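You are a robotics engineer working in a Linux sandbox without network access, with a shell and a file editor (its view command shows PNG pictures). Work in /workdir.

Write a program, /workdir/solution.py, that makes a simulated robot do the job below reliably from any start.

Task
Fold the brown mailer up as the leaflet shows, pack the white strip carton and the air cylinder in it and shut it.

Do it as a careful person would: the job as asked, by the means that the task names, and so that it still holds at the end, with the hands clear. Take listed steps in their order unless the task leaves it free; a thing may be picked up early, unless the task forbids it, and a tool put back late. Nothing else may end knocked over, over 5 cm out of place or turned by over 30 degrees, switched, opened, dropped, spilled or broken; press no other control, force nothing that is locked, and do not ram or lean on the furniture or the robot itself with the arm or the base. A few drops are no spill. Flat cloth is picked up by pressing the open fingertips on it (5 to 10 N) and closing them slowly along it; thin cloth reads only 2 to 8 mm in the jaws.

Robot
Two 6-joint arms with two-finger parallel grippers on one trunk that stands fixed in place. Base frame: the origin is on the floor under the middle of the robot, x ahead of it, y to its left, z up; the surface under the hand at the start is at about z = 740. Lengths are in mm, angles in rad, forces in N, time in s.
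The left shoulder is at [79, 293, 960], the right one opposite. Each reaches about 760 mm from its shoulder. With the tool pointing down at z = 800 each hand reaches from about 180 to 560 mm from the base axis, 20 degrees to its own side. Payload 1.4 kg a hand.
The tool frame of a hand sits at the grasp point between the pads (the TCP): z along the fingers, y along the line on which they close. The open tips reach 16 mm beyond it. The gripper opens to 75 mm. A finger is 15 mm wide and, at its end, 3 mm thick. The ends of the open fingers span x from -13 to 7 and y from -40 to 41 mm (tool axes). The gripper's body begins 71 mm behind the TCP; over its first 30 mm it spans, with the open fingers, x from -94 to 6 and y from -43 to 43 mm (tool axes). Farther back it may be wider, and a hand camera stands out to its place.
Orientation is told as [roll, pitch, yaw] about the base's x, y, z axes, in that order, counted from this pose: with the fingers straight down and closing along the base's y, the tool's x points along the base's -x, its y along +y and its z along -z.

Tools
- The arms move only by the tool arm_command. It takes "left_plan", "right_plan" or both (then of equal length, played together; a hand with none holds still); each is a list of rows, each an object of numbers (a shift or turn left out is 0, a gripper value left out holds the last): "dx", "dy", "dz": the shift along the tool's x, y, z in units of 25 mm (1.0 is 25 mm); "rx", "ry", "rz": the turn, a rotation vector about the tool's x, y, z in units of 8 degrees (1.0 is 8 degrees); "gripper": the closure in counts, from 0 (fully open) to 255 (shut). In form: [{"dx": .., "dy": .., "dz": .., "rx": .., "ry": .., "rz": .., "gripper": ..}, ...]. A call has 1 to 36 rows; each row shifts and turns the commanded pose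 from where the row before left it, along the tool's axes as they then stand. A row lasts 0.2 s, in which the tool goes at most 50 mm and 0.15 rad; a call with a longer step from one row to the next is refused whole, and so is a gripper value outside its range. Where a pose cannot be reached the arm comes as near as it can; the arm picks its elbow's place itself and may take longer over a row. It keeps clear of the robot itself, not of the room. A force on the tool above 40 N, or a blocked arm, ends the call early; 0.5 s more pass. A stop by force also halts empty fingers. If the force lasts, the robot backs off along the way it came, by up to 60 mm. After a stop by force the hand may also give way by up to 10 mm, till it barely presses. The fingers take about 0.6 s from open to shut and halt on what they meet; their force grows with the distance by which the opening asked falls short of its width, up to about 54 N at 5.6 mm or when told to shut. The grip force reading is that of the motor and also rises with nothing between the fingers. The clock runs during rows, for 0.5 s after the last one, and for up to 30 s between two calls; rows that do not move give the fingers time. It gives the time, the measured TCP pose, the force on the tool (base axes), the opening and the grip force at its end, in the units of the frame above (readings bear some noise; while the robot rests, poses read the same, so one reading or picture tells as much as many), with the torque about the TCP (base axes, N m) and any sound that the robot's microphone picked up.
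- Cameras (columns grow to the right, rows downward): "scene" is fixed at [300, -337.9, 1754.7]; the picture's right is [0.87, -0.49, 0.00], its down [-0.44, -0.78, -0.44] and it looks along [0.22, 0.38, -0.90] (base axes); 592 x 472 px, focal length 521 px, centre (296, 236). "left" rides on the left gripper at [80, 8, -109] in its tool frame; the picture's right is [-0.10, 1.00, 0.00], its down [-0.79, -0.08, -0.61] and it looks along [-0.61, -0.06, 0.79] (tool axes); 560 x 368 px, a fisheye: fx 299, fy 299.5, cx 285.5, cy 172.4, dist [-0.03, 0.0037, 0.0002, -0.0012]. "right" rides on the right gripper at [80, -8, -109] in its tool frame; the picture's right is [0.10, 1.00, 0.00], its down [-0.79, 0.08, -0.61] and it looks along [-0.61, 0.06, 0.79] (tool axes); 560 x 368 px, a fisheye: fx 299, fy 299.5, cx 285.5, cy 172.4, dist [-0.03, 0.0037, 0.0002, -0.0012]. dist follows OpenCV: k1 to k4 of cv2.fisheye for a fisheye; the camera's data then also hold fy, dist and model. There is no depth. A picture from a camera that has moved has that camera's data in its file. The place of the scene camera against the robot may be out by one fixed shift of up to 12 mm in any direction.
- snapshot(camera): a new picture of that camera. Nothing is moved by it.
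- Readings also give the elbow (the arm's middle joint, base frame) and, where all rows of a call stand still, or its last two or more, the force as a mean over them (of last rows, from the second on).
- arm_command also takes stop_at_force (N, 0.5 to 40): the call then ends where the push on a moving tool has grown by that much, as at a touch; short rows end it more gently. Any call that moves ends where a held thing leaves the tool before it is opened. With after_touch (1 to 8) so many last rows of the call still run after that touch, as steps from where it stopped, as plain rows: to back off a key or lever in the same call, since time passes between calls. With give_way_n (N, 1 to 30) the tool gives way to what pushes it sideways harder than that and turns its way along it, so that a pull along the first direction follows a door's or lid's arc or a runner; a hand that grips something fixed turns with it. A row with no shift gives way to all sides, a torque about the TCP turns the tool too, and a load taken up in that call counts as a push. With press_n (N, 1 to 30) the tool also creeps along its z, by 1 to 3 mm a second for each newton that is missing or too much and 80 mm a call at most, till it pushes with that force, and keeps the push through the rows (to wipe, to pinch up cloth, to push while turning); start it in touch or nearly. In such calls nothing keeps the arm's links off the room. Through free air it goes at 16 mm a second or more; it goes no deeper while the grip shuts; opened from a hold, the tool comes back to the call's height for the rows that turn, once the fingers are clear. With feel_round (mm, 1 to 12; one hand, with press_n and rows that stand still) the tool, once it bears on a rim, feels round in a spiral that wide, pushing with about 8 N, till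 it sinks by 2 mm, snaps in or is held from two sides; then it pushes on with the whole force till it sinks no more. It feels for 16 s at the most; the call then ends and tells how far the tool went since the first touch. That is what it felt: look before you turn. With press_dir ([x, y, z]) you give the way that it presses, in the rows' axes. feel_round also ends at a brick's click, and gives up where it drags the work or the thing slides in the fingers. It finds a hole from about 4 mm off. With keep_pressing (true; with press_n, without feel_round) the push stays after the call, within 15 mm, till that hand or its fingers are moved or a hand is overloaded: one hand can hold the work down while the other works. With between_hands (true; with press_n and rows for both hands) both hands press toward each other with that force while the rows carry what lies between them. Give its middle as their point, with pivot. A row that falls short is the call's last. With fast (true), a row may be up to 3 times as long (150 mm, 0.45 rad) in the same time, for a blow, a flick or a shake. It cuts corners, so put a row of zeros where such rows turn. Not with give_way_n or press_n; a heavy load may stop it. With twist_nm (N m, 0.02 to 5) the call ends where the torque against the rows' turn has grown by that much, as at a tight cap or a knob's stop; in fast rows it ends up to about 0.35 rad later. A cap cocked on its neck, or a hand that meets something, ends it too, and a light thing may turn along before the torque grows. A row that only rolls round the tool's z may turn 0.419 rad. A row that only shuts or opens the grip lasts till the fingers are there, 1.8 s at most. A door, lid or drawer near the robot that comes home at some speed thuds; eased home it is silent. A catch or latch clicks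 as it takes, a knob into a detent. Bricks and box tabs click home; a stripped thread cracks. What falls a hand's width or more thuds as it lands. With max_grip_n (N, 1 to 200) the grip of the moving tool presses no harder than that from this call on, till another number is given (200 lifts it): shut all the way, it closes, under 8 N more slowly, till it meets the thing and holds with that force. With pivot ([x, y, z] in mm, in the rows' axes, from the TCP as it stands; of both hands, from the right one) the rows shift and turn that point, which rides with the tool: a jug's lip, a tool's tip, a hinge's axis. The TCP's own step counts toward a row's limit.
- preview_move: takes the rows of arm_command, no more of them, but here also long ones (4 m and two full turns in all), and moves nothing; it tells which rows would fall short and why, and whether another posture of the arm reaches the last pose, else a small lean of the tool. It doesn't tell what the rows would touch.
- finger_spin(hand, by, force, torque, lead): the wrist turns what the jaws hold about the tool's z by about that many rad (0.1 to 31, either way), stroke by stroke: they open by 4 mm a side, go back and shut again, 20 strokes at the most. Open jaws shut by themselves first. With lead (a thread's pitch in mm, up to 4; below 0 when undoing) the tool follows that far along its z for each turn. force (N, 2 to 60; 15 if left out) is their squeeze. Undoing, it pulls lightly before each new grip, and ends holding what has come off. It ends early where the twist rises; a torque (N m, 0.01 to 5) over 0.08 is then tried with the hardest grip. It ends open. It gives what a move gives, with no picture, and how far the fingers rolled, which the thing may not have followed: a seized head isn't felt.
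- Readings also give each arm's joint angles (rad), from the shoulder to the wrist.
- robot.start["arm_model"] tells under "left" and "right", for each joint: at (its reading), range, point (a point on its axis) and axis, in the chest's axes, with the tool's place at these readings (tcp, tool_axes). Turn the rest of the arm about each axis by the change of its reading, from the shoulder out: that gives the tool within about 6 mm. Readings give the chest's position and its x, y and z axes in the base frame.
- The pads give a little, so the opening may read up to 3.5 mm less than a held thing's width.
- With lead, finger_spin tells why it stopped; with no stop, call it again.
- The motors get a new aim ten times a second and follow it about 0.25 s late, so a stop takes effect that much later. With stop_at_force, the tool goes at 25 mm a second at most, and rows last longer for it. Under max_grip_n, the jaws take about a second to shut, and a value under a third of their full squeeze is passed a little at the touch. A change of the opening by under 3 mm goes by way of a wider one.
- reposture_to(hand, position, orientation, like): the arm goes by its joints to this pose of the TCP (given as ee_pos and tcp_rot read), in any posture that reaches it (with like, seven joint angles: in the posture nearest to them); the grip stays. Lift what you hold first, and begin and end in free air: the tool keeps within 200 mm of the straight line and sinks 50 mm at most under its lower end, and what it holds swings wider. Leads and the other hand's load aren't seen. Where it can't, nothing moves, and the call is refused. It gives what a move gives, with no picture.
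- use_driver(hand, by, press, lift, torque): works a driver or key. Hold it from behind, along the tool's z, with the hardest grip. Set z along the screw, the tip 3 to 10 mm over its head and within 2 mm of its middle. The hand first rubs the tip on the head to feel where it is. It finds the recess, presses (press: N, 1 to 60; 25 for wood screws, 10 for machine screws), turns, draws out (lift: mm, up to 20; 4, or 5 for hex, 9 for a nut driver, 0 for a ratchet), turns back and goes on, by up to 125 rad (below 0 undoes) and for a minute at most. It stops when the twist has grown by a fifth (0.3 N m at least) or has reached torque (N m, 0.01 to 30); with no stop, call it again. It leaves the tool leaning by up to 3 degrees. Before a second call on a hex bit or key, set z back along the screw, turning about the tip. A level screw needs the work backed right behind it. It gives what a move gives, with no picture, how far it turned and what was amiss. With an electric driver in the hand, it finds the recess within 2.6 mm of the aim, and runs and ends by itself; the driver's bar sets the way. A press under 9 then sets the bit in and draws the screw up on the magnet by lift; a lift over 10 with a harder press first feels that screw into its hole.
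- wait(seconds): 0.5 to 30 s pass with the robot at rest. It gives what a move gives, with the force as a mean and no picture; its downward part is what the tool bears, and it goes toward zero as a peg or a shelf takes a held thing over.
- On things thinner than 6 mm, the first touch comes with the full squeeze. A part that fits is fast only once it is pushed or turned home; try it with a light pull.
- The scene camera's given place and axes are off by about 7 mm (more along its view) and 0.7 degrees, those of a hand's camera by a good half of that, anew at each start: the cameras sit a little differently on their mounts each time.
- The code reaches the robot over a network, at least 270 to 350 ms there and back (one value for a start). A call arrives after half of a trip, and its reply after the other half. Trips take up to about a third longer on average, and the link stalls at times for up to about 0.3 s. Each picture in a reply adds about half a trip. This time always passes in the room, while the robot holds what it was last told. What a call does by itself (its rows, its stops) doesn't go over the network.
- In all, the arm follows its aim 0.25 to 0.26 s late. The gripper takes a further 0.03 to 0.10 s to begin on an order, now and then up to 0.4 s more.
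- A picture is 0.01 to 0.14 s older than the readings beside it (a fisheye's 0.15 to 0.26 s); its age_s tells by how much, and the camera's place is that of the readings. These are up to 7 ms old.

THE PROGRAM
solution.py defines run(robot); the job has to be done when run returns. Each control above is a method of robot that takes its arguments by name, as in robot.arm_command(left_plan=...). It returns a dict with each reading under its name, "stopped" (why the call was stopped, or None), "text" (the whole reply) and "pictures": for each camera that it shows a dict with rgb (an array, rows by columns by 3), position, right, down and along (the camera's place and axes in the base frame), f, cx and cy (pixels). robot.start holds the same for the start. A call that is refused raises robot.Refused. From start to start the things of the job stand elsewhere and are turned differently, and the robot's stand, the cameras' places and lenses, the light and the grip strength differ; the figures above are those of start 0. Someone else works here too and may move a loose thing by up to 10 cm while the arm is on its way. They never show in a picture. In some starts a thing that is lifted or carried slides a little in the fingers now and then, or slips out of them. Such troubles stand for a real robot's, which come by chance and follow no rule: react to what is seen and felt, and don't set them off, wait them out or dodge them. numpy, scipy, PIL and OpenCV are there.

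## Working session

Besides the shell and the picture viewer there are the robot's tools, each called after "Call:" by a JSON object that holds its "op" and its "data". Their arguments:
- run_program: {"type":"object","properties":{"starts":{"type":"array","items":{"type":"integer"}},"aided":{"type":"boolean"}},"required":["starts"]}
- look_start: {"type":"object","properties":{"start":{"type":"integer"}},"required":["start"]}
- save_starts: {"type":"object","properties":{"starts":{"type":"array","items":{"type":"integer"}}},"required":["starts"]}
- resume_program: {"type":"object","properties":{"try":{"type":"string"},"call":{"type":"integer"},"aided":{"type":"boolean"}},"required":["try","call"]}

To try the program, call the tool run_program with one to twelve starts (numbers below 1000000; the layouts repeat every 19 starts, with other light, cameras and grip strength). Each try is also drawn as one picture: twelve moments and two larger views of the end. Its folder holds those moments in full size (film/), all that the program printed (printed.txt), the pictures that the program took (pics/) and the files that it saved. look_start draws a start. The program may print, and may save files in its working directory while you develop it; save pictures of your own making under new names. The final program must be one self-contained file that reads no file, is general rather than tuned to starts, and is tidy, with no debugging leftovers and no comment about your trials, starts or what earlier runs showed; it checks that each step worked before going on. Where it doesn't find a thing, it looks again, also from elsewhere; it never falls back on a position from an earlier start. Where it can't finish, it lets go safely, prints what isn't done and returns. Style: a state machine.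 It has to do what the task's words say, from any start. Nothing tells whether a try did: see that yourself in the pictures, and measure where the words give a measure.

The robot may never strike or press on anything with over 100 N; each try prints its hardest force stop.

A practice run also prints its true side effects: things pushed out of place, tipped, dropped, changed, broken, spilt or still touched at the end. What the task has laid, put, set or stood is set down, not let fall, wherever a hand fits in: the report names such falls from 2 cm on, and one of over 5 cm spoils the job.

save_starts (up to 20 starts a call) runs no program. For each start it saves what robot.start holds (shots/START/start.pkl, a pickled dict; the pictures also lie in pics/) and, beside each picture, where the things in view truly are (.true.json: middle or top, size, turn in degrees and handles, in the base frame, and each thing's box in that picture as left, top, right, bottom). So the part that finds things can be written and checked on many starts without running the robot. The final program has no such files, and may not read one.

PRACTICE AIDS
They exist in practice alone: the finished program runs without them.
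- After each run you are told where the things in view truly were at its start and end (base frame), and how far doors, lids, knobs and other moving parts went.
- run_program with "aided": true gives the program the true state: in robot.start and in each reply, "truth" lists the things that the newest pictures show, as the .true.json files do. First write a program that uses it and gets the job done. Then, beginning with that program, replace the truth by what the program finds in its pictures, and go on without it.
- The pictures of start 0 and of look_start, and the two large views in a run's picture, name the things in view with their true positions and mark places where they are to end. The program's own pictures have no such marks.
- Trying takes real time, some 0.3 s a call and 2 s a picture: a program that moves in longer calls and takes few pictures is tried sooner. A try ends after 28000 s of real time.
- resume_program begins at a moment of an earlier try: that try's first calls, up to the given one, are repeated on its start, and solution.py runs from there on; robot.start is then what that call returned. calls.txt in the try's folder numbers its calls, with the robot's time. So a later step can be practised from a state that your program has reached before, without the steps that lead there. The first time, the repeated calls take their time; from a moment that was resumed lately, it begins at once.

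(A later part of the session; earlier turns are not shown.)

Call:
{"op": "run_program", "data": {"starts": [0,1,2,3,4,5,7,9,12,14,15,17], "aided": true}}

```text
start 0: the program ran to its end; ended at 744 s after 307 calls; force stops 0; side effects: none; picture: runs/056_start0/film.png
truly, at the start (base frame, mm): brown mailer middle [430.0, 6.0, 741.0], turned -116.0 degrees; white strip carton middle [627.0, -292.0, 750.0], turned -51.0 degrees; brown mailer inside top [433.0, 5.0, 743.0], turned -116.0 degrees; air cylinder middle [553.0, 355.0, 749.0], turned -72.0 degrees; brown mailer left front ear middle [406.0, 159.0, 741.0], turned to -0.0 degrees (shut 90.0, open 0.0); brown mailer front wall middle [349.0, 47.0, 741.0], turned to 0.0 degrees (shut 90.0, open 0.0); brown mailer left outer wall middle [490.0, 127.0, 741.0], turned to -0.0 degrees (shut 90.0, open 0.0); brown mailer left wall top middle [505.0, 159.0, 741.0], turned to 0.0 degrees (shut 90.0, open 0.0); brown mailer left inner wall middle [521.0, 189.0, 741.0], turned to 0.0 degrees (shut 90.0, open 0.0); brown mailer left back ear middle [566.0, 80.0, 741.0], turned to 0.0 degrees (shut 90.0, open 0.0); green plug gauge middle [532.0, -478.0, 782.0], turned -90.0 degrees; red plug gauge middle [532.0, -408.0, 782.0], turned -90.0 degrees; brown mailer right front ear middle [294.0, -67.0, 741.0], turned to -0.0 degrees (shut 90.0, open 0.0); brown mailer back wall middle [511.0, -34.0, 741.0], turned to -0.0 degrees (shut 90.0, open 0.0); yellow oil bottle middle [562.0, -552.0, 790.0], turned -90.0 degrees; brown mailer right outer wall middle [370.0, -114.0, 741.0], turned to -0.0 degrees (shut 90.0, open 0.0)
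truly, at the end (base frame, mm): brown mailer middle [385.0, 5.0, 741.0], turned -88.0 degrees; white strip carton middle [588.0, -318.0, 750.0], turned 1.0 degrees; brown mailer inside top [389.0, 5.0, 743.0], turned -88.0 degrees; air cylinder middle [553.0, 355.0, 749.0], turned -72.0 degrees; leaflet middle [345.0, 661.0, 873.0], turned 180.0 degrees; brown mailer left wall top middle [381.0, 147.0, 795.0], turned to 38.4 degrees (shut 90.0, open 0.0); brown mailer left lid wing middle [456.0, 122.0, 861.0], turned to 0.2 degrees (shut 90.0, open 0.0); brown mailer left inner wall middle [382.0, 117.0, 807.0], turned to 73.5 degrees (shut 90.0, open 0.0); green plug gauge middle [532.0, -478.0, 782.0], turned -90.0 degrees; brown mailer left outer wall middle [381.0, 128.0, 766.0], turned to 51.8 degrees (shut 90.0, open 0.0); brown mailer left front ear middle [345.0, 105.0, 775.0], turned to 88.1 degrees (shut 90.0, open 0.0); red plug gauge middle [532.0, -408.0, 782.0], turned -90.0 degrees; yellow oil bottle middle [562.0, -552.0, 790.0], turned -90.0 degrees; brown mailer left back ear middle [421.0, 110.0, 776.0], turned to 82.0 degrees (shut 90.0, open 0.0)
truly, parts that move: brown mailer left front ear turns from 90 (shut) to 0 (open) degrees: -0 at the start, -9.2 to 148.6 on the way, 88.1 at the end; brown mailer front wall turns from 90 (shut) to 0 (open) degrees: 0 at the start, 0 to 139.3 on the way, 82.4 at the end; brown mailer left outer wall turns from 90 (shut) to 0 (open) degrees: -0 at the start, -0.7 to 90.5 on the way, 51.8 at the end; brown mailer left wall top turns from 90 (shut) to 0 (open) degrees: 0 at the start, 0 to 70.4 on the way, 38.4 at the end; brown mailer left inner wall turns from 90 (shut) to 0 (open) degrees: 0 at the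 start, -0.1 to 127 on the way, 73.5 at the end; brown mailer left back ear turns from 90 (shut) to 0 (open) degrees: 0 at the start, -6.2 to 138.7 on the way, 82 at the end; brown mailer right front ear turns from 90 (shut) to 0 (open) degrees: -0 at the start, -9.2 to 147.2 on the way, 86.2 at the end; brown mailer back wall turns from 90 (shut) to 0 (open) degrees: -0 at the start, -0 to 137.9 on the way, 79.6 at the end
TROUBLE 298 roll_side left a move was cut short (stopped in row 1 (left hand): the held thing left the tool; the commanded pose is now the measured [('roll_side', 1398), ('firmly', 874), ('move', 865)]
END roll_side left t=743 ['M(385,5,2.0)', 'LBe=82', 'LFe=88', 'Li=74', 'Lo=52', 'Lt=38']

start 1: the program ran to its end; ended at 755 s after 317 calls; force stops 0; side effects: spares box is still touched; picture: runs/056_start1/film.png
truly, at the start (base frame, mm): brown mailer middle [396.0, -80.0, 741.0], turned -123.0 degrees; white strip carton middle [562.0, -358.0, 750.0], turned 16.0 degrees; brown mailer inside top [399.0, -82.0, 743.0], turned -123.0 degrees; air cylinder middle [551.0, 249.0, 749.0], turned 42.0 degrees; leaflet middle [345.0, 561.0, 873.0], turned 180.0 degrees; brown mailer right inner wall middle [285.0, -251.0, 741.0], turned to 0.0 degrees (shut 90.0, open 0.0); red plug gauge middle [532.0, -508.0, 782.0], turned -90.0 degrees; green plug gauge middle [532.0, -578.0, 782.0], turned -90.0 degrees; brown mailer right wall top middle [304.0, -223.0, 741.0], turned to 0.0 degrees (shut 90.0, open 0.0); brown mailer right back ear middle [402.0, -234.0, 741.0], turned to 0.0 degrees (shut 90.0, open 0.0); brown mailer right outer wall middle [323.0, -193.0, 741.0], turned to -0.0 degrees (shut 90.0, open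 0.0); brown mailer right lid wing middle [484.0, -275.0, 741.0], turned to 0.0 degrees (shut 90.0, open 0.0); yellow oil bottle middle [562.0, -652.0, 790.0], turned -90.0 degrees; brown mailer left front ear middle [389.0, 74.0, 741.0], turned to -0.0 degrees (shut 90.0, open 0.0); brown mailer right front ear middle [252.0, -138.0, 741.0], turned to -0.0 degrees (shut 90.0, open 0.0)
truly, at the end (base frame, mm): brown mailer middle [373.0, -7.0, 741.0], turned -89.0 degrees; white strip carton middle [554.0, -366.0, 750.0], turned 1.0 degrees; brown mailer inside top [377.0, -7.0, 743.0], turned -89.0 degrees; air cylinder middle [543.0, 333.0, 749.0], turned -25.0 degrees; brown mailer front wall middle [311.0, -9.0, 773.0], turned to 83.9 degrees (shut 90.0, open 0.0); brown mailer back wall middle [435.0, -6.0, 773.0], turned to 83.9 degrees (shut 90.0, open 0.0); brown mailer right front ear middle [339.0, -110.0, 774.0], turned to 85.8 degrees (shut 90.0, open 0.0); brown mailer right back ear middle [412.0, -112.0, 774.0], turned to 78.6 degrees (shut 90.0, open 0.0); brown mailer left inner wall middle [371.0, 89.0, 775.0], turned to 97.7 degrees (shut 90.0, open 0.0); brown mailer left front ear middle [335.0, 92.0, 774.0], turned to 89.5 degrees (shut 90.0, open 0.0); brown mailer left outer wall middle [371.0, 96.0, 773.0], turned to 89.6 degrees (shut 90.0, open 0.0); brown mailer left wall top middle [371.0, 93.0, 805.0], turned to 81.6 degrees (shut 90.0, open 0.0); brown mailer left back ear middle [407.0, 93.0, 774.0], turned to 89.5 degrees (shut 90.0, open 0.0); brown mailer right outer wall middle [376.0, -142.0, 742.0], turned to 0.3 degrees (shut 90.0, open 0.0); brown mailer lid middle [438.0, -6.0, 862.0], turned to 6.6 degrees (shut 90.0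, open 0.0); brown mailer left lid wing middle [435.0, 109.0, 862.0], turned to 0.3 degrees (shut 90.0, open 0.0)
truly, parts that move: brown mailer right inner wall turns from 90 (shut) to 0 (open) degrees: 0 at the start, -0.1 to 0 on the way, -0 at the end; brown mailer right wall top turns from 90 (shut) to 0 (open) degrees: 0 at the start, 0 to 0.1 on the way, 0 at the end; brown mailer right back ear turns from 90 (shut) to 0 (open) degrees: 0 at the start, -8.8 to 134.3 on the way, 78.6 at the end; brown mailer right outer wall turns from 90 (shut) to 0 (open) degrees: -0 at the start, -0 to 1.1 on the way, 0.3 at the end; brown mailer right lid wing turns from 90 (shut) to 0 (open) degrees: 0 at the start, 0 to 0.1 on the way, 0.1 at the end; brown mailer left front ear turns from 90 (shut) to 0 (open) degrees: -0 at the start, -7.2 to 148.4 on the way, 89.5 at the end; brown mailer right front ear turns from 90 (shut) to 0 (open) degrees: -0 at the start, -7.2 to 146.1 on the way, 85.8 at the end; brown mailer left outer wall turns from 90 (shut) to 0 (open) degrees: -0 at the start, -0.6 to 90.6 on the way, 89.6 at the end
TROUBLE 124 front_wall the mailer does not look as it should [('front_wall', 1247), ('see', 902)]
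TROUBLE 228 roll_side left a move was cut short (stopped in row 4 (left hand): the held thing left the tool; the commanded pose is now the measured [('roll_side', 1398), ('firmly', 874), ('move', 865)]
TROUBLE 278 roll_side left row 1 steps farther than a row can; nothing moved [('roll_side', 1400), ('latch', 1427), ('move', 865)]
END roll_side left t=755 ['M(373,-7,1.2)', 'B=84', 'F=84', 'LBe=90', 'LFe=90', 'Li=98', 'Lo=90', 'Lt=82', 'lid=7', 'RBe=79']

start 2: the program ran to its end; ended at 604 s after 226 calls; force stops 0; side effects: spares box is still touched; picture: runs/056_start2/film.png
truly, at the start (base frame, mm): brown mailer middle [296.0, -91.0, 741.0], turned -73.0 degrees; white strip carton middle [532.0, -256.0, 750.0], turned -169.0 degrees; brown mailer inside top [300.0, -90.0, 743.0], turned -73.0 degrees; air cylinder middle [354.0, 269.0, 749.0], turned 126.0 degrees; green plug gauge middle [432.0, -578.0, 782.0], turned -90.0 degrees; red plug gauge middle [432.0, -508.0, 782.0], turned -90.0 degrees; brown mailer left wall top middle [245.0, 71.0, 741.0], turned to 0.0 degrees (shut 90.0, open 0.0); brown mailer left outer wall middle [255.0, 38.0, 741.0], turned to -0.0 degrees (shut 90.0, open 0.0); brown mailer left inner wall middle [234.0, 104.0, 741.0], turned to 0.0 degrees (shut 90.0, open 0.0); brown mailer left back ear middle [343.0, 56.0, 741.0], turned to 0.0 degrees (shut 90.0, open 0.0); yellow oil bottle middle [462.0, -652.0, 790.0], turned -90.0 degrees; brown mailer left front ear middle [173.0, 3.0, 741.0], turned to -0.0 degrees (shut 90.0, open 0.0); brown mailer left lid wing middle [433.0, 73.0, 741.0], turned to 0.0 degrees (shut 90.0, open 0.0); brown mailer back wall middle [382.0, -64.0, 741.0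], turned to -0.0 degrees (shut 90.0, open 0.0); brown mailer front wall middle [210.0, -118.0, 741.0], turned to 0.0 degrees (shut 90.0, open 0.0); brown mailer lid middle [467.0, -37.0, 741.0], turned to -0.0 degrees (shut 90.0, open 0.0)
truly, at the end (base frame, mm): brown mailer middle [377.0, 15.0, 741.0], turned -90.0 degrees; white strip carton middle [547.0, -309.0, 750.0], turned -155.0 degrees; air cylinder middle [558.0, 327.0, 749.0], turned 154.0 degrees; brown mailer front wall middle [313.0, 15.0, 772.0], turned to 80.8 degrees (shut 90.0, open 0.0); brown mailer back wall middle [442.0, 15.0, 773.0], turned to 80.5 degrees (shut 90.0, open 0.0); brown mailer left front ear middle [339.0, 116.0, 775.0], turned to 88.4 degrees (shut 90.0, open 0.0); brown mailer right front ear middle [340.0, -86.0, 775.0], turned to 87.3 degrees (shut 90.0, open 0.0); brown mailer right back ear middle [416.0, -89.0, 776.0], turned to 80.3 degrees (shut 90.0, open 0.0); brown mailer right outer wall middle [378.0, -120.0, 742.0], turned to 0.2 degrees (shut 90.0, open 0.0); brown mailer left back ear middle [415.0, 119.0, 776.0], turned to 82.3 degrees (shut 90.0, open 0.0); brown mailer lid middle [450.0, 15.0, 861.0], turned to 6.5 degrees (shut 90.0, open 0.0); brown mailer left outer wall middle [377.0, 150.0, 742.0], turned to 0.1 degrees (shut 90.0, open 0.0); brown mailer left lid wing middle [449.0, 131.0, 862.0], turned to 1.0 degrees (shut 90.0, open 0.0); brown mailer left wall top middle [377.0, 185.0, 742.0], turned to -0.0 degrees (shut 90.0, open 0.0); brown mailer right wall top middle [378.0, -155.0, 742.0], turned to 0.1 degrees (shut 90.0, open 0.0); brown mailer right lid wing middle [450.0, -100.0, 862.0], turned to 0.1 degrees (shut 90.0, open 0.0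)
truly, parts that move: brown mailer left wall top turns from 90 (shut) to 0 (open) degrees: 0 at the start, -0.1 to 0 on the way, -0 at the end; brown mailer left outer wall turns from 90 (shut) to 0 (open) degrees: -0 at the start, -0 to 0.8 on the way, 0.1 at the end; brown mailer left inner wall turns from 90 (shut) to 0 (open) degrees: 0 at the start, -0.2 to 0 on the way, -0.1 at the end; brown mailer left back ear turns from 90 (shut) to 0 (open) degrees: 0 at the start, -6.9 to 139.4 on the way, 82.3 at the end; brown mailer left front ear turns from 90 (shut) to 0 (open) degrees: -0 at the start, -3.4 to 149.2 on the way, 88.4 at the end; brown mailer left lid wing turns from 90 (shut) to 0 (open) degrees: 0 at the start, 0 to 1 on the way, 1 at the end; brown mailer back wall turns from 90 (shut) to 0 (open) degrees: -0 at the start, -0 to 138.2 on the way, 80.5 at the end; brown mailer front wall turns from 90 (shut) to 0 (open) degrees: 0 at the start, 0 to 136.3 on the way, 80.8 at the end
TROUBLE 64 clear_table the carton could not be picked up [('clear_table', 1056), ('transfer', 1030), ('pick', 1011)]
END square t=604 ['M(377,15,0.2)', 'B=80', 'F=81', 'LBe=82', 'LFe=88', 'Lw=1', 'lid=6', 'RBe=80', 'RFe=87']

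start 3: the program ran to its end; ended at 836 s after 338 calls; force stops 1, the hardest at 40 N; side effects: spares box is still touched; picture: runs/056_start3/film.png
truly, at the start (base frame, mm): brown mailer middle [325.0, 156.0, 741.0], turned -118.0 degrees; white strip carton middle [496.0, -216.0, 750.0], turned -76.0 degrees; brown mailer inside top [329.0, 154.0, 743.0], turned -118.0 degrees; air cylinder middle [275.0, 361.0, 751.0], turned -19.0 degrees; red plug gauge middle [432.0, -408.0, 782.0], turned -90.0 degrees; brown mailer left wall top middle [405.0, 306.0, 741.0], turned to -0.0 degrees (shut 90.0, open 0.0); brown mailer left inner wall middle [421.0, 336.0, 741.0], turned to -0.0 degrees (shut 90.0, open 0.0); brown mailer left outer wall middle [389.0, 275.0, 741.0], turned to -0.0 degrees (shut 90.0, open 0.0); brown mailer left front ear middle [306.0, 309.0, 741.0], turned to -0.0 degrees (shut 90.0, open 0.0); green plug gauge middle [432.0, -478.0, 782.0], turned -90.0 degrees; brown mailer left back ear middle [463.0, 226.0, 741.0], turned to 0.0 degrees (shut 90.0, open 0.0); brown mailer front wall middle [245.0, 199.0, 742.0], turned to 0.0 degrees (shut 90.0, open 0.0); yellow oil bottle middle [462.0, -552.0, 790.0], turned -90.0 degrees; brown mailer back wall middle [405.0, 114.0, 741.0], turned to -0.0 degrees (shut 90.0, open 0.0); brown mailer left lid wing middle [538.0, 173.0, 741.0], turned to 0.0 degrees (shut 90.0, open 0.0); brown mailer lid middle [483.0, 72.0, 741.0], turned to -0.0 degrees (shut 90.0, open 0.0)
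truly, at the end (base frame, mm): brown mailer middle [378.0, -5.0, 741.0], turned -90.0 degrees; white strip carton middle [555.0, -310.0, 750.0], turned 26.0 degrees; brown mailer inside top [382.0, -5.0, 743.0], turned -90.0 degrees; air cylinder middle [567.0, 369.0, 749.0], turned 0.0 degrees; brown mailer front wall middle [315.0, -5.0, 773.0], turned to 83.9 degrees (shut 90.0, open 0.0); brown mailer back wall middle [440.0, -5.0, 773.0], turned to 83.9 degrees (shut 90.0, open 0.0); brown mailer right front ear middle [342.0, -108.0, 774.0], turned to 83.8 degrees (shut 90.0, open 0.0); brown mailer left inner wall middle [377.0, 91.0, 774.0], turned to 96.6 degrees (shut 90.0, open 0.0); brown mailer left front ear middle [341.0, 95.0, 774.0], turned to 89.5 degrees (shut 90.0, open 0.0); brown mailer left outer wall middle [377.0, 98.0, 773.0], turned to 89.5 degrees (shut 90.0, open 0.0); brown mailer right back ear middle [415.0, -110.0, 774.0], turned to 79.2 degrees (shut 90.0, open 0.0); brown mailer left wall top middle [377.0, 95.0, 805.0], turned to 82.7 degrees (shut 90.0, open 0.0); brown mailer left back ear middle [413.0, 95.0, 774.0], turned to 89.5 degrees (shut 90.0, open 0.0); brown mailer right outer wall middle [378.0, -140.0, 742.0], turned to 0.2 degrees (shut 90.0, open 0.0); brown mailer lid middle [443.0, -5.0, 862.0], turned to 6.8 degrees (shut 90.0, open 0.0); brown mailer left lid wing middle [442.0, 111.0, 862.0], turned to 0.4 degrees (shut 90.0, open 0.0)
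truly, parts that move: brown mailer left wall top turns from 90 (shut) to 0 (open) degrees: -0 at the start, -0.1 to 83.2 on the way, 82.7 at the end; brown mailer left inner wall turns from 90 (shut) to 0 (open) degrees: -0 at the start, -0.1 to 127.9 on the way, 96.6 at the end; brown mailer left outer wall turns from 90 (shut) to 0 (open) degrees: -0 at the start, -0 to 90.5 on the way, 89.5 at the end; brown mailer left front ear turns from 90 (shut) to 0 (open) degrees: -0 at the start, -5.6 to 151 on the way, 89.5 at the end; brown mailer left back ear turns from 90 (shut) to 0 (open) degrees: 0 at the start, -8.3 to 136.8 on the way, 89.5 at the end; brown mailer front wall turns from 90 (shut) to 0 (open) degrees: 0 at the start, 0 to 137.6 on the way, 83.9 at the end; brown mailer back wall turns from 90 (shut) to 0 (open) degrees: -0 at the start, -0 to 138.9 on the way, 83.9 at the end; brown mailer left lid wing turns from 90 (shut) to 0 (open) degrees: 0 at the start, 0 to 0.5 on the way, 0.4 at the end
TROUBLE 81 turn_blank a move was cut short (stopped in row 22 (left hand): the force on the tool passed its limit at 40 N (the readings are fr [('turn_blank', 1103), ('drag', 1090), ('go', 357)]
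TROUBLE 293 roll_side left a move was cut short (stopped in row 3 (left hand): the held thing left the tool; the commanded pose is now the measured [('roll_side', 1400), ('latch', 1427), ('move', 865)]
END roll_side left t=836 ['M(378,-5,0.2)', 'B=84', 'F=84', 'LBe=90', 'LFe=90', 'Li=97', 'Lo=90', 'Lt=83', 'lid=7', 'RBe=79', 'RFe=84']

start 4: the program ran to its end; ended at 992 s after 434 calls; force stops 1, the hardest at 40 N; side effects: spares box is still touched; spares box front is still touched; picture: runs/056_start4/film.png
truly, at the start (base frame, mm): brown mailer middle [255.0, -80.0, 742.0], turned -103.0 degrees; white strip carton middle [517.0, -266.0, 752.0], turned -74.0 degrees; brown mailer inside top [259.0, -81.0, 743.0], turned -103.0 degrees; air cylinder middle [358.0, 289.0, 749.0], turned -55.0 degrees; green plug gauge middle [382.0, -528.0, 782.0], turned -90.0 degrees; brown mailer left outer wall middle [287.0, 52.0, 742.0], turned to -0.0 degrees (shut 90.0, open 0.0); brown mailer left wall top middle [295.0, 86.0, 742.0], turned to -0.0 degrees (shut 90.0, open 0.0); yellow oil bottle middle [412.0, -602.0, 790.0], turned -90.0 degrees; red plug gauge middle [382.0, -458.0, 782.0], turned -90.0 degrees; brown mailer left front ear middle [198.0, 64.0, 742.0], turned to -0.0 degrees (shut 90.0, open 0.0); brown mailer left inner wall middle [303.0, 119.0, 742.0], turned to -0.0 degrees (shut 90.0, open 0.0); brown mailer left back ear middle [371.0, 22.0, 742.0], turned to 0.0 degrees (shut 90.0, open 0.0); brown mailer front wall middle [167.0, -59.0, 742.0], turned to -0.0 degrees (shut 90.0, open 0.0); brown mailer back wall middle [343.0, -101.0, 742.0], turned to -0.0 degrees (shut 90.0, open 0.0); brown mailer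 left lid wing middle [457.0, -9.0, 741.0], turned to 0.0 degrees (shut 90.0, open 0.0); brown mailer lid middle [430.0, -121.0, 741.0], turned to -0.0 degrees (shut 90.0, open 0.0)
truly, at the end (base frame, mm): brown mailer middle [406.0, 15.0, 741.0], turned -81.0 degrees; white strip carton middle [556.0, -299.0, 750.0], turned 26.0 degrees; brown mailer inside top [410.0, 15.0, 743.0], turned -81.0 degrees; air cylinder middle [536.0, 339.0, 749.0], turned -25.0 degrees; brown mailer front wall middle [345.0, 5.0, 773.0], turned to 83.8 degrees (shut 90.0, open 0.0); brown mailer left front ear middle [356.0, 108.0, 774.0], turned to 89.5 degrees (shut 90.0, open 0.0); brown mailer left inner wall middle [392.0, 110.0, 774.0], turned to 94.2 degrees (shut 90.0, open 0.0); brown mailer left outer wall middle [391.0, 117.0, 773.0], turned to 89.5 degrees (shut 90.0, open 0.0); brown mailer back wall middle [466.0, 24.0, 773.0], turned to 86.9 degrees (shut 90.0, open 0.0); brown mailer left wall top middle [391.0, 114.0, 805.0], turned to 85.1 degrees (shut 90.0, open 0.0); brown mailer left back ear middle [425.0, 119.0, 773.0], turned to 89.5 degrees (shut 90.0, open 0.0); brown mailer right front ear middle [386.0, -91.0, 774.0], turned to 86.2 degrees (shut 90.0, open 0.0); brown mailer right wall top middle [428.0, -126.0, 795.0], turned to 36.4 degrees (shut 90.0, open 0.0); brown mailer right inner wall middle [423.0, -96.0, 805.0], turned to 78.5 degrees (shut 90.0, open 0.0); brown mailer lid middle [468.0, 24.0, 862.0], turned to 3.5 degrees (shut 90.0, open 0.0); brown mailer right outer wall middle [425.0, -107.0, 766.0], turned to 51.9 degrees (shut 90.0, open 0.0)
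truly, parts that move: brown mailer left outer wall turns from 90 (shut) to 0 (open) degrees: -0 at the start, -0 to 90.4 on the way, 89.5 at the end; brown mailer left wall top turns from 90 (shut) to 0 (open) degrees: -0 at the start, -0 to 86.3 on the way, 85.1 at the end; brown mailer left front ear turns from 90 (shut) to 0 (open) degrees: -0 at the start, -1.6 to 149.8 on the way, 89.5 at the end; brown mailer left inner wall turns from 90 (shut) to 0 (open) degrees: -0 at the start, -0 to 129.9 on the way, 94.2 at the end; brown mailer left back ear turns from 90 (shut) to 0 (open) degrees: 0 at the start, -13.2 to 141.6 on the way, 89.5 at the end; brown mailer front wall turns from 90 (shut) to 0 (open) degrees: -0 at the start, -0 to 135.1 on the way, 83.8 at the end; brown mailer back wall turns from 90 (shut) to 0 (open) degrees: -0 at the start, -0 to 141.2 on the way, 86.9 at the end; brown mailer left lid wing turns from 90 (shut) to 0 (open) degrees: 0 at the start, 0 to 0.4 on the way, 0.3 at the end
TROUBLE 230 roll_side left a move was cut short (stopped in row 1 (left hand): the held thing left the tool; the commanded pose is now the measured [('roll_side', 1400), ('latch', 1427), ('move', 865)]
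TROUBLE 327 roll_side right a move was cut short (stopped in row 5 (right hand): the force on the tool passed its limit at 40 N (the readings are fr [('roll_side', 1400), ('latch', 1412), ('move', 865)]
END roll_side right t=991 ['M(406,15,8.6)', 'B=87', 'F=84', 'LBe=90', 'LFe=90', 'Li=94', 'Lo=90', 'Lt=85', 'lid=4', 'RBe=85', 'RFe=86', 'Ri=78', 'Rt=36']

start 5: the program ran to its end; ended at 820 s after 338 calls; force stops 0; side effects: spares box is still touched; picture: runs/056_start5/film.png
truly, at the start (base frame, mm): brown mailer middle [429.0, -18.0, 742.0], turned -124.0 degrees; white strip carton middle [568.0, -300.0, 752.0], turned 80.0 degrees; brown mailer inside top [432.0, -20.0, 743.0], turned -124.0 degrees; air cylinder middle [364.0, 274.0, 749.0], turned 88.0 degrees; brown mailer front wall middle [354.0, 33.0, 742.0], turned to 0.0 degrees (shut 90.0, open 0.0); brown mailer right front ear middle [284.0, -72.0, 741.0], turned to 0.0 degrees (shut 90.0, open 0.0); brown mailer left front ear middle [426.0, 137.0, 742.0], turned to -0.0 degrees (shut 90.0, open 0.0); brown mailer right outer wall middle [353.0, -129.0, 741.0], turned to 0.0 degrees (shut 90.0, open 0.0); red plug gauge middle [532.0, -508.0, 782.0], turned -90.0 degrees; brown mailer left outer wall middle [505.0, 94.0, 742.0], turned to -0.0 degrees (shut 90.0, open 0.0); green plug gauge middle [532.0, -578.0, 782.0], turned -90.0 degrees; brown mailer right wall top middle [333.0, -158.0, 741.0], turned to 0.0 degrees (shut 90.0, open 0.0); brown mailer left wall top middle [524.0, 122.0, 742.0], turned to -0.0 degrees (shut 90.0, open 0.0); brown mailer right inner wall middle [314.0, -187.0, 741.0], turned to 0.0 degrees (shut 90.0, open 0.0); brown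 mailer left inner wall middle [544.0, 151.0, 742.0], turned to -0.0 degrees (shut 90.0, open 0.0); brown mailer back wall middle [503.0, -69.0, 742.0], turned to -0.0 degrees (shut 90.0, open 0.0)
truly, at the end (base frame, mm): brown mailer middle [394.0, -18.0, 741.0], turned -97.0 degrees; white strip carton middle [573.0, -326.0, 750.0], turned 1.0 degrees; air cylinder middle [552.0, 325.0, 749.0], turned 154.0 degrees; brown mailer front wall middle [331.0, -11.0, 772.0], turned to 82.5 degrees (shut 90.0, open 0.0); brown mailer right front ear middle [345.0, -114.0, 775.0], turned to 86.8 degrees (shut 90.0, open 0.0); brown mailer back wall middle [458.0, -26.0, 773.0], turned to 80.3 degrees (shut 90.0, open 0.0); brown mailer left front ear middle [370.0, 86.0, 775.0], turned to 87.8 degrees (shut 90.0, open 0.0); brown mailer right back ear middle [419.0, -127.0, 776.0], turned to 80.2 degrees (shut 90.0, open 0.0); brown mailer right outer wall middle [377.0, -152.0, 742.0], turned to 0.0 degrees (shut 90.0, open 0.0); brown mailer left back ear middle [445.0, 79.0, 776.0], turned to 82.8 degrees (shut 90.0, open 0.0); brown mailer left outer wall middle [409.0, 103.0, 766.0], turned to 51.8 degrees (shut 90.0, open 0.0); brown mailer left wall top middle [411.0, 123.0, 795.0], turned to 33.1 degrees (shut 90.0, open 0.0); brown mailer left inner wall middle [408.0, 95.0, 809.0], turned to 73.1 degrees (shut 90.0, open 0.0); brown mailer lid middle [465.0, -27.0, 861.0], turned to 7.4 degrees (shut 90.0, open 0.0); brown mailer right wall top middle [373.0, -187.0, 742.0], turned to 0.7 degrees (shut 90.0, open 0.0); brown mailer right lid wing middle [451.0, -142.0, 862.0], turned to 0.0 degrees (shut 90.0, open 0.0)
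truly, parts that move: brown mailer front wall turns from 90 (shut) to 0 (open) degrees: 0 at the start, 0 to 139.1 on the way, 82.5 at the end; brown mailer right front ear turns from 90 (shut) to 0 (open) degrees: 0 at the start, -8.7 to 148 on the way, 86.8 at the end; brown mailer left front ear turns from 90 (shut) to 0 (open) degrees: -0 at the start, -8.7 to 148.2 on the way, 87.8 at the end; brown mailer right outer wall turns from 90 (shut) to 0 (open) degrees: 0 at the start, -0.7 to 0.8 on the way, 0 at the end; brown mailer left outer wall turns from 90 (shut) to 0 (open) degrees: -0 at the start, -0.6 to 90.5 on the way, 51.8 at the end; brown mailer right wall top turns from 90 (shut) to 0 (open) degrees: 0 at the start, -0.3 to 1.1 on the way, 0.7 at the end; brown mailer left wall top turns from 90 (shut) to 0 (open) degrees: -0 at the start, -0 to 60.4 on the way, 33.1 at the end; brown mailer right inner wall turns from 90 (shut) to 0 (open) degrees: 0 at the start, 0 to 1.1 on the way, 1.1 at the end
TROUBLE 131 front_wall the mailer does not look as it should [('front_wall', 1247), ('see', 902)]
TROUBLE 283 roll_side left a move was cut short (stopped in row 6 (left hand): the held thing left the tool; the commanded pose is now the measured [('roll_side', 1400), ('latch', 1414), ('move', 865)]
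END roll_side left t=819 ['M(394,-18,-7.2)', 'B=80', 'F=82', 'LBe=83', 'LFe=88', 'Li=73', 'Lo=52', 'Lt=33', 'lid=7', 'RBe=80', 'RFe=87', 'Rt=1']

start 7: the program ran to its end; ended at 948 s after 376 calls; force stops 0; side effects: none; picture: runs/056_start7/film.png
truly, at the start (base frame, mm): brown mailer middle [337.0, 41.0, 741.0], turned -116.0 degrees; white strip carton middle [551.0, -316.0, 750.0], turned -77.0 degrees; brown mailer inside top [341.0, 40.0, 743.0], turned -116.0 degrees; air cylinder middle [547.0, 252.0, 749.0], turned 75.0 degrees; leaflet middle [245.0, 561.0, 873.0], turned 180.0 degrees; red plug gauge middle [432.0, -508.0, 782.0], turned -90.0 degrees; green plug gauge middle [432.0, -578.0, 782.0], turned -90.0 degrees; yellow oil bottle middle [462.0, -652.0, 790.0], turned -90.0 degrees; brown mailer left inner wall middle [426.0, 225.0, 741.0], turned to 0.0 degrees (shut 90.0, open 0.0); brown mailer left front ear middle [312.0, 194.0, 741.0], turned to -0.0 degrees (shut 90.0, open 0.0); brown mailer left wall top middle [411.0, 195.0, 741.0], turned to 0.0 degrees (shut 90.0, open 0.0); tabbed strip middle [462.0, 841.0, 770.0], turned -90.0 degrees; tabbed strip middle [495.0, 841.0, 770.0], turned -90.0 degrees; brown mailer left outer wall middle [396.0, 163.0, 741.0], turned to -0.0 degrees (shut 90.0, open 0.0); tabbed strip middle [528.0, 841.0, 770.0], turned -90.0 degrees; brown mailer right inner wall middle [249.0, -143.0, 741.0], turned to 0.0 degrees (shut 90.0, open 0.0)
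truly, at the end (base frame, mm): brown mailer middle [311.0, -65.0, 741.0], turned -90.0 degrees; white strip carton middle [544.0, -318.0, 750.0], turned 25.0 degrees; brown mailer inside top [315.0, -65.0, 743.0], turned -90.0 degrees; air cylinder middle [552.0, 331.0, 749.0], turned 155.0 degrees; leaflet middle [246.0, 544.0, 873.0], turned 177.0 degrees; red plug gauge middle [432.0, -508.0, 782.0], turned -90.0 degrees; green plug gauge middle [432.0, -578.0, 782.0], turned -90.0 degrees; yellow oil bottle middle [462.0, -652.0, 790.0], turned -90.0 degrees; brown mailer left lid wing middle [377.0, 51.0, 862.0], turned to 0.2 degrees (shut 90.0, open 0.0); brown mailer right wall top middle [312.0, -210.0, 792.0], turned to 29.3 degrees (shut 90.0, open 0.0); brown mailer right lid wing middle [379.0, -179.0, 862.0], turned to 0.1 degrees (shut 90.0, open 0.0); brown mailer right inner wall middle [312.0, -183.0, 809.0], turned to 76.3 degrees (shut 90.0, open 0.0)
truly, parts that move: brown mailer left inner wall turns from 90 (shut) to 0 (open) degrees: 0 at the start, -0.4 to 130.2 on the way, 101.4 at the end; brown mailer left front ear turns from 90 (shut) to 0 (open) degrees: -0 at the start, -9.5 to 148 on the way, 89.5 at the end; brown mailer left wall top turns from 90 (shut) to 0 (open) degrees: 0 at the start, -0.3 to 79.6 on the way, 77.8 at the end; brown mailer left outer wall turns from 90 (shut) to 0 (open) degrees: -0 at the start, -0 to 90.4 on the way, 89.6 at the end; brown mailer right inner wall turns from 90 (shut) to 0 (open) degrees: 0 at the start, 0 to 134.9 on the way, 76.3 at the end; brown mailer right lid wing turns from 90 (shut) to 0 (open) degrees: 0 at the start, 0 to 0.1 on the way, 0.1 at the end; brown mailer left back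 ear turns from 90 (shut) to 0 (open) degrees: 0 at the start, -5.6 to 145.2 on the way, 89.8 at the end; brown mailer left lid wing turns from 90 (shut) to 0 (open) degrees: 0 at the start, 0 to 0.2 on the way, 0.2 at the end
TROUBLE 298 crease_side right an edge of the blank could not be lifted [('crease_side', 1358), ('take_edge', 1155)]
TROUBLE 343 roll_side right a move was cut short (stopped in row 6 (right hand): the held thing left the tool; the commanded pose is now the measure [('roll_side', 1400), ('latch', 1412), ('move', 865)]
TROUBLE 355 roll_side right a pose is out of the left arm's reach (row 1 (row 1: the arm would meet the robot's body; short by 33.0 mm and 0.0 rad)) [('roll_side', 1389), ('hold', 1284), ('move', 865)]
TROUBLE 367 roll_side right a pose is out of the left arm's reach (row 1 (row 1: the arm would meet the robot's body; short by 33.0 mm and 0.0 rad)) [('roll_side', 1389), ('hold', 1284), ('move', 865)]
END roll_side right t=948 ['M(311,-65,0.0)', 'Ri=76']

start 9: the program ran to its end; ended at 1115 s after 456 calls; force stops 0; side effects: white strip carton was let fall 3 cm into its place; picture: runs/056_start9/film.png
truly, at the start (base frame, mm): brown mailer middle [433.0, 15.0, 741.0], turned -61.0 degrees; white strip carton middle [575.0, -217.0, 752.0], turned 112.0 degrees; brown mailer inside top [436.0, 17.0, 743.0], turned -61.0 degrees; air cylinder middle [496.0, 403.0, 749.0], turned 145.0 degrees; leaflet middle [345.0, 661.0, 873.0], turned 180.0 degrees; red plug gauge middle [532.0, -408.0, 782.0], turned -90.0 degrees; green plug gauge middle [532.0, -478.0, 782.0], turned -90.0 degrees; yellow oil bottle middle [562.0, -552.0, 790.0], turned -90.0 degrees; brown mailer left inner wall middle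 [333.0, 193.0, 741.0], turned to 0.0 degrees (shut 90.0, open 0.0); brown mailer left wall top middle [350.0, 164.0, 741.0], turned to 0.0 degrees (shut 90.0, open 0.0); brown mailer right front ear middle [417.0, -138.0, 741.0], turned to -0.0 degrees (shut 90.0, open 0.0); brown mailer left outer wall middle [367.0, 133.0, 741.0], turned to -0.0 degrees (shut 90.0, open 0.0); brown mailer left back ear middle [449.0, 169.0, 741.0], turned to 0.0 degrees (shut 90.0, open 0.0); brown mailer right inner wall middle [533.0, -163.0, 741.0], turned to -0.0 degrees (shut 90.0, open 0.0)
truly, at the end (base frame, mm): brown mailer middle [299.0, 20.0, 741.0], turned -92.0 degrees; white strip carton middle [332.0, 37.0, 753.0], turned -93.0 degrees; air cylinder middle [274.0, 28.0, 752.0], turned 87.0 degrees; leaflet middle [345.0, 661.0, 873.0], turned 180.0 degrees; brown mailer left lid wing middle [299.0, 113.0, 821.0], turned to 88.1 degrees (shut 90.0, open 0.0); brown mailer left wall top middle [302.0, 120.0, 805.0], turned to 80.5 degrees (shut 90.0, open 0.0); brown mailer left outer wall middle [302.0, 123.0, 773.0], turned to 89.6 degrees (shut 90.0, open 0.0); brown mailer left front ear middle [266.0, 121.0, 774.0], turned to 89.5 degrees (shut 90.0, open 0.0); green plug gauge middle [532.0, -478.0, 782.0], turned -90.0 degrees; brown mailer left inner wall middle [302.0, 116.0, 775.0], turned to 98.8 degrees (shut 90.0, open 0.0); brown mailer left back ear middle [334.0, 119.0, 771.0], turned to 89.5 degrees (shut 90.0, open 0.0); red plug gauge middle [532.0, -408.0, 782.0], turned -90.0 degrees; brown mailer tuck flap middle [237.0, 22.0, 877.0], turned to 29.3 degrees (shut 90.0, open 0.0); yellow oil bottle middle [562.0, -552.0, 790.0], turned -90.0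 degrees
truly, parts that move: brown mailer left inner wall turns from 90 (shut) to 0 (open) degrees: 0 at the start, 0 to 131.7 on the way, 98.8 at the end; brown mailer left wall top turns from 90 (shut) to 0 (open) degrees: 0 at the start, 0 to 84 on the way, 80.5 at the end; brown mailer right front ear turns from 90 (shut) to 0 (open) degrees: -0 at the start, -9.7 to 145.6 on the way, 89.5 at the end; brown mailer left outer wall turns from 90 (shut) to 0 (open) degrees: -0 at the start, -0.9 to 90.4 on the way, 89.6 at the end; brown mailer left back ear turns from 90 (shut) to 0 (open) degrees: 0 at the start, -9.3 to 144 on the way, 89.5 at the end; brown mailer right inner wall turns from 90 (shut) to 0 (open) degrees: -0 at the start, -0 to 136.9 on the way, 101.5 at the end; brown mailer left lid wing turns from 90 (shut) to 0 (open) degrees: 0 at the start, 0 to 136.6 on the way, 88.1 at the end; brown mailer back wall turns from 90 (shut) to 0 (open) degrees: -0 at the start, -0 to 139.3 on the way, 91.2 at the end
TROUBLE 267 crease_side right an edge of the blank could not be lifted [('crease_side', 1358), ('take_edge', 1155)]
END None t=1115 ['M(299,20,-2.0)', 'flap=29', 'LBe=90', 'LFe=90', 'Li=99', 'Lo=90', 'Lt=80', 'Lw=88']

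start 12: the program ran to its end; ended at 799 s after 343 calls; force stops 0; side effects: spares box is still touched; spares box front is still touched; picture: runs/056_start12/film.png
truly, at the start (base frame, mm): brown mailer middle [295.0, -13.0, 741.0], turned -88.0 degrees; white strip carton middle [498.0, -335.0, 750.0], turned -36.0 degrees; brown mailer inside top [299.0, -12.0, 743.0], turned -88.0 degrees; air cylinder middle [407.0, 323.0, 749.0], turned 85.0 degrees; green plug gauge middle [432.0, -528.0, 782.0], turned -90.0 degrees; red plug gauge middle [432.0, -458.0, 782.0], turned -90.0 degrees; yellow oil bottle middle [462.0, -602.0, 790.0], turned -90.0 degrees; brown mailer left outer wall middle [290.0, 122.0, 741.0], turned to -0.0 degrees (shut 90.0, open 0.0); brown mailer left wall top middle [289.0, 157.0, 741.0], turned to 0.0 degrees (shut 90.0, open 0.0); brown mailer left back ear middle [380.0, 116.0, 741.0], turned to 0.0 degrees (shut 90.0, open 0.0); brown mailer left inner wall middle [288.0, 191.0, 741.0], turned to 0.0 degrees (shut 90.0, open 0.0); brown mailer left front ear middle [202.0, 111.0, 741.0], turned to -0.0 degrees (shut 90.0, open 0.0); brown mailer back wall middle [385.0, -10.0, 741.0], turned to -0.0 degrees (shut 90.0, open 0.0); brown mailer left lid wing middle [471.0, 108.0, 741.0], turned to 0.0 degrees (shut 90.0, open 0.0); brown mailer front wall middle [204.0, -15.0, 741.0], turned to 0.0 degrees (shut 90.0, open 0.0); brown mailer lid middle [474.0, -7.0, 741.0], turned to -0.0 degrees (shut 90.0, open 0.0)
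truly, at the end (base frame, mm): brown mailer middle [393.0, 10.0, 741.0], turned -98.0 degrees; white strip carton middle [553.0, -306.0, 750.0], turned 25.0 degrees; air cylinder middle [541.0, 335.0, 749.0], turned -25.0 degrees; brown mailer front wall middle [330.0, 18.0, 772.0], turned to 81.8 degrees (shut 90.0, open 0.0); brown mailer right front ear middle [342.0, -87.0, 775.0], turned to 83.4 degrees (shut 90.0, open 0.0); brown mailer back wall middle [456.0, 2.0, 773.0], turned to 82.3 degrees (shut 90.0, open 0.0); brown mailer right back ear middle [417.0, -100.0, 775.0], turned to 77.2 degrees (shut 90.0, open 0.0); brown mailer right outer wall middle [375.0, -124.0, 742.0], turned to 0.0 degrees (shut 90.0, open 0.0); brown mailer left front ear middle [370.0, 115.0, 775.0], turned to 88.0 degrees (shut 90.0, open 0.0); brown mailer left wall top middle [412.0, 151.0, 795.0], turned to 39.0 degrees (shut 90.0, open 0.0); brown mailer left inner wall middle [408.0, 121.0, 806.0], turned to 74.1 degrees (shut 90.0, open 0.0); brown mailer left back ear middle [444.0, 108.0, 775.0], turned to 81.0 degrees (shut 90.0, open 0.0); brown mailer lid middle [460.0, 1.0, 861.0], turned to 8.1 degrees (shut 90.0, open 0.0); brown mailer left outer wall middle [409.0, 132.0, 766.0], turned to 51.8 degrees (shut 90.0, open 0.0); brown mailer right wall top middle [371.0, -158.0, 742.0], turned to 0.6 degrees (shut 90.0, open 0.0); brown mailer left lid wing middle [474.0, 116.0, 862.0], turned to 1.1 degrees (shut 90.0, open 0.0)
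truly, parts that move: brown mailer left outer wall turns from 90 (shut) to 0 (open) degrees: -0 at the start, -0 to 90.7 on the way, 51.8 at the end; brown mailer left wall top turns from 90 (shut) to 0 (open) degrees: 0 at the start, 0 to 69.8 on the way, 39 at the end; brown mailer left back ear turns from 90 (shut) to 0 (open) degrees: 0 at the start, -10.3 to 137.2 on the way, 81 at the end; brown mailer left inner wall turns from 90 (shut) to 0 (open) degrees: 0 at the start, 0 to 128 on the way, 74.1 at the end; brown mailer left front ear turns from 90 (shut) to 0 (open) degrees: -0 at the start, -7.5 to 151 on the way, 88 at the end; brown mailer back wall turns from 90 (shut) to 0 (open) degrees: -0 at the start, -0 to 139.8 on the way, 82.3 at the end; brown mailer left lid wing turns from 90 (shut) to 0 (open) degrees: 0 at the start, -0.1 to 2.4 on the way, 1.1 at the end; brown mailer front wall turns from 90 (shut) to 0 (open) degrees: 0 at the start, 0 to 138.5 on the way, 81.8 at the end
END roll_side left t=798 ['M(393,10,-7.6)', 'B=82', 'F=82', 'LBe=81', 'LFe=88', 'Li=74', 'Lo=52', 'Lt=39', 'Lw=1', 'lid=8', 'RBe=77', 'Rt=1']

start 14: the program ran to its end; ended at 838 s after 343 calls; force stops 0; side effects: none; picture: runs/056_start14/film.png
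truly, at the start (base frame, mm): brown mailer middle [404.0, 7.0, 741.0], turned -117.0 degrees; white strip carton middle [688.0, -392.0, 750.0], turned 51.0 degrees; brown mailer inside top [408.0, 6.0, 743.0], turned -117.0 degrees; air cylinder middle [419.0, 340.0, 749.0], turned -118.0 degrees; brown mailer left front ear middle [383.0, 160.0, 741.0], turned to -0.0 degrees (shut 90.0, open 0.0); brown mailer left outer wall middle [466.0, 127.0, 741.0], turned to -0.0 degrees (shut 90.0, open 0.0); brown mailer left wall top middle [482.0, 158.0, 741.0], turned to 0.0 degrees (shut 90.0, open 0.0); brown mailer front wall middle [324.0, 49.0, 741.0], turned to 0.0 degrees (shut 90.0, open 0.0); brown mailer left inner wall middle [498.0, 189.0, 741.0], turned to 0.0 degrees (shut 90.0, open 0.0); brown mailer left back ear middle [541.0, 79.0, 741.0], turned to 0.0 degrees (shut 90.0, open 0.0); brown mailer back wall middle [485.0, -34.0, 741.0], turned to -0.0 degrees (shut 90.0, open 0.0); brown mailer right front ear middle [267.0, -64.0, 741.0], turned to -0.0 degrees (shut 90.0, open 0.0); red plug gauge middle [532.0, -508.0, 782.0], turned -90.0 degrees; brown mailer right outer wall middle [342.0, -113.0, 741.0], turned to -0.0 degrees (shut 90.0, open 0.0); brown mailer left lid wing middle [617.0, 27.0, 741.0], turned to 0.0 degrees (shut 90.0, open 0.0); green plug gauge middle [532.0, -578.0, 782.0], turned -90.0 degrees
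truly, at the end (base frame, mm): brown mailer middle [397.0, -46.0, 741.0], turned -90.0 degrees; white strip carton middle [688.0, -392.0, 750.0], turned 51.0 degrees; brown mailer inside top [401.0, -46.0, 743.0], turned -90.0 degrees; air cylinder middle [525.0, 338.0, 749.0], turned 155.0 degrees; leaflet middle [345.0, 561.0, 873.0], turned 180.0 degrees; green plug gauge middle [532.0, -578.0, 782.0], turned -90.0 degrees; red plug gauge middle [532.0, -508.0, 782.0], turned -90.0 degrees; brown mailer left wall top middle [396.0, 96.0, 795.0], turned to 39.5 degrees (shut 90.0, open 0.0); brown mailer left lid wing middle [479.0, 70.0, 860.0], turned to 1.1 degrees (shut 90.0, open 0.0); brown mailer left inner wall middle [397.0, 66.0, 806.0], turned to 73.1 degrees (shut 90.0, open 0.0)
truly, parts that move: brown mailer left front ear turns from 90 (shut) to 0 (open) degrees: -0 at the start, -7.9 to 150.5 on the way, 87.8 at the end; brown mailer left outer wall turns from 90 (shut) to 0 (open) degrees: -0 at the start, -1.1 to 90.5 on the way, 51.8 at the end; brown mailer left wall top turns from 90 (shut) to 0 (open) degrees: 0 at the start, 0 to 69.8 on the way, 39.5 at the end; brown mailer front wall turns from 90 (shut) to 0 (open) degrees: 0 at the start, 0 to 138.7 on the way, 79.7 at the end; brown mailer left inner wall turns from 90 (shut) to 0 (open) degrees: 0 at the start, -0.1 to 124.3 on the way, 73.1 at the end; brown mailer left back ear turns from 90 (shut) to 0 (open) degrees: 0 at the start, -4.2 to 144 on the way, 82.6 at the end; brown mailer back wall turns from 90 (shut) to 0 (open) degrees: -0 at the start, -0 to 136.7 on the way, 78.6 at the end; brown mailer right front ear turns from 90 (shut) to 0 (open) degrees: -0 at the start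, -7.9 to 145.5 on the way, 85.3 at the end
TROUBLE 120 front_wall a pose is out of the right arm's reach (row 1 (row 1: the arm would meet the robot's body; short by 30.0 mm and 0.105 ra [('front_wall', 1243), ('move', 865), ('go', 362)]
TROUBLE 137 front_wall the mailer does not look as it should [('front_wall', 1247), ('see', 902)]
TROUBLE 289 roll_side left a move was cut short (stopped in row 4 (left hand): the held thing left the tool; the commanded pose is now the measured [('roll_side', 1400), ('latch', 1411), ('move', 865)]
TROUBLE 334 roll_side left a move was cut short (stopped in row 4 (left hand): the arm was blocked (hand on something outside); the commanded pose  [('roll_side', 1400), ('latch', 1425), ('move', 865)]
END roll_side left t=837 ['M(397,-46,0.0)', 'Li=73', 'Lt=40', 'Lw=1']

start 15: the program ran to its end; ended at 1088 s after 443 calls; force stops 1, the hardest at 40 N; side effects: none; picture: runs/056_start15/film.png
truly, at the start (base frame, mm): brown mailer middle [398.0, 80.0, 741.0], turned -59.0 degrees; white strip carton middle [493.0, -311.0, 750.0], turned 63.0 degrees; brown mailer inside top [401.0, 82.0, 743.0], turned -59.0 degrees; air cylinder middle [455.0, 320.0, 749.0], turned 66.0 degrees; leaflet middle [295.0, 611.0, 873.0], turned 180.0 degrees; red plug gauge middle [482.0, -458.0, 782.0], turned -90.0 degrees; green plug gauge middle [482.0, -528.0, 782.0], turned -90.0 degrees; brown mailer left inner wall middle [292.0, 254.0, 741.0], turned to 0.0 degrees (shut 90.0, open 0.0); yellow oil bottle middle [512.0, -602.0, 790.0], turned -90.0 degrees; brown mailer left wall top middle [310.0, 225.0, 741.0], turned to 0.0 degrees (shut 90.0, open 0.0); brown mailer left back ear middle [409.0, 234.0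, 741.0], turned to 0.0 degrees (shut 90.0, open 0.0); brown mailer left outer wall middle [328.0, 195.0, 741.0], turned to -0.0 degrees (shut 90.0, open 0.0); brown mailer left lid wing middle [492.0, 272.0, 741.0], turned to 0.0 degrees (shut 90.0, open 0.0); brown mailer left front ear middle [256.0, 142.0, 741.0], turned to -0.0 degrees (shut 90.0, open 0.0)
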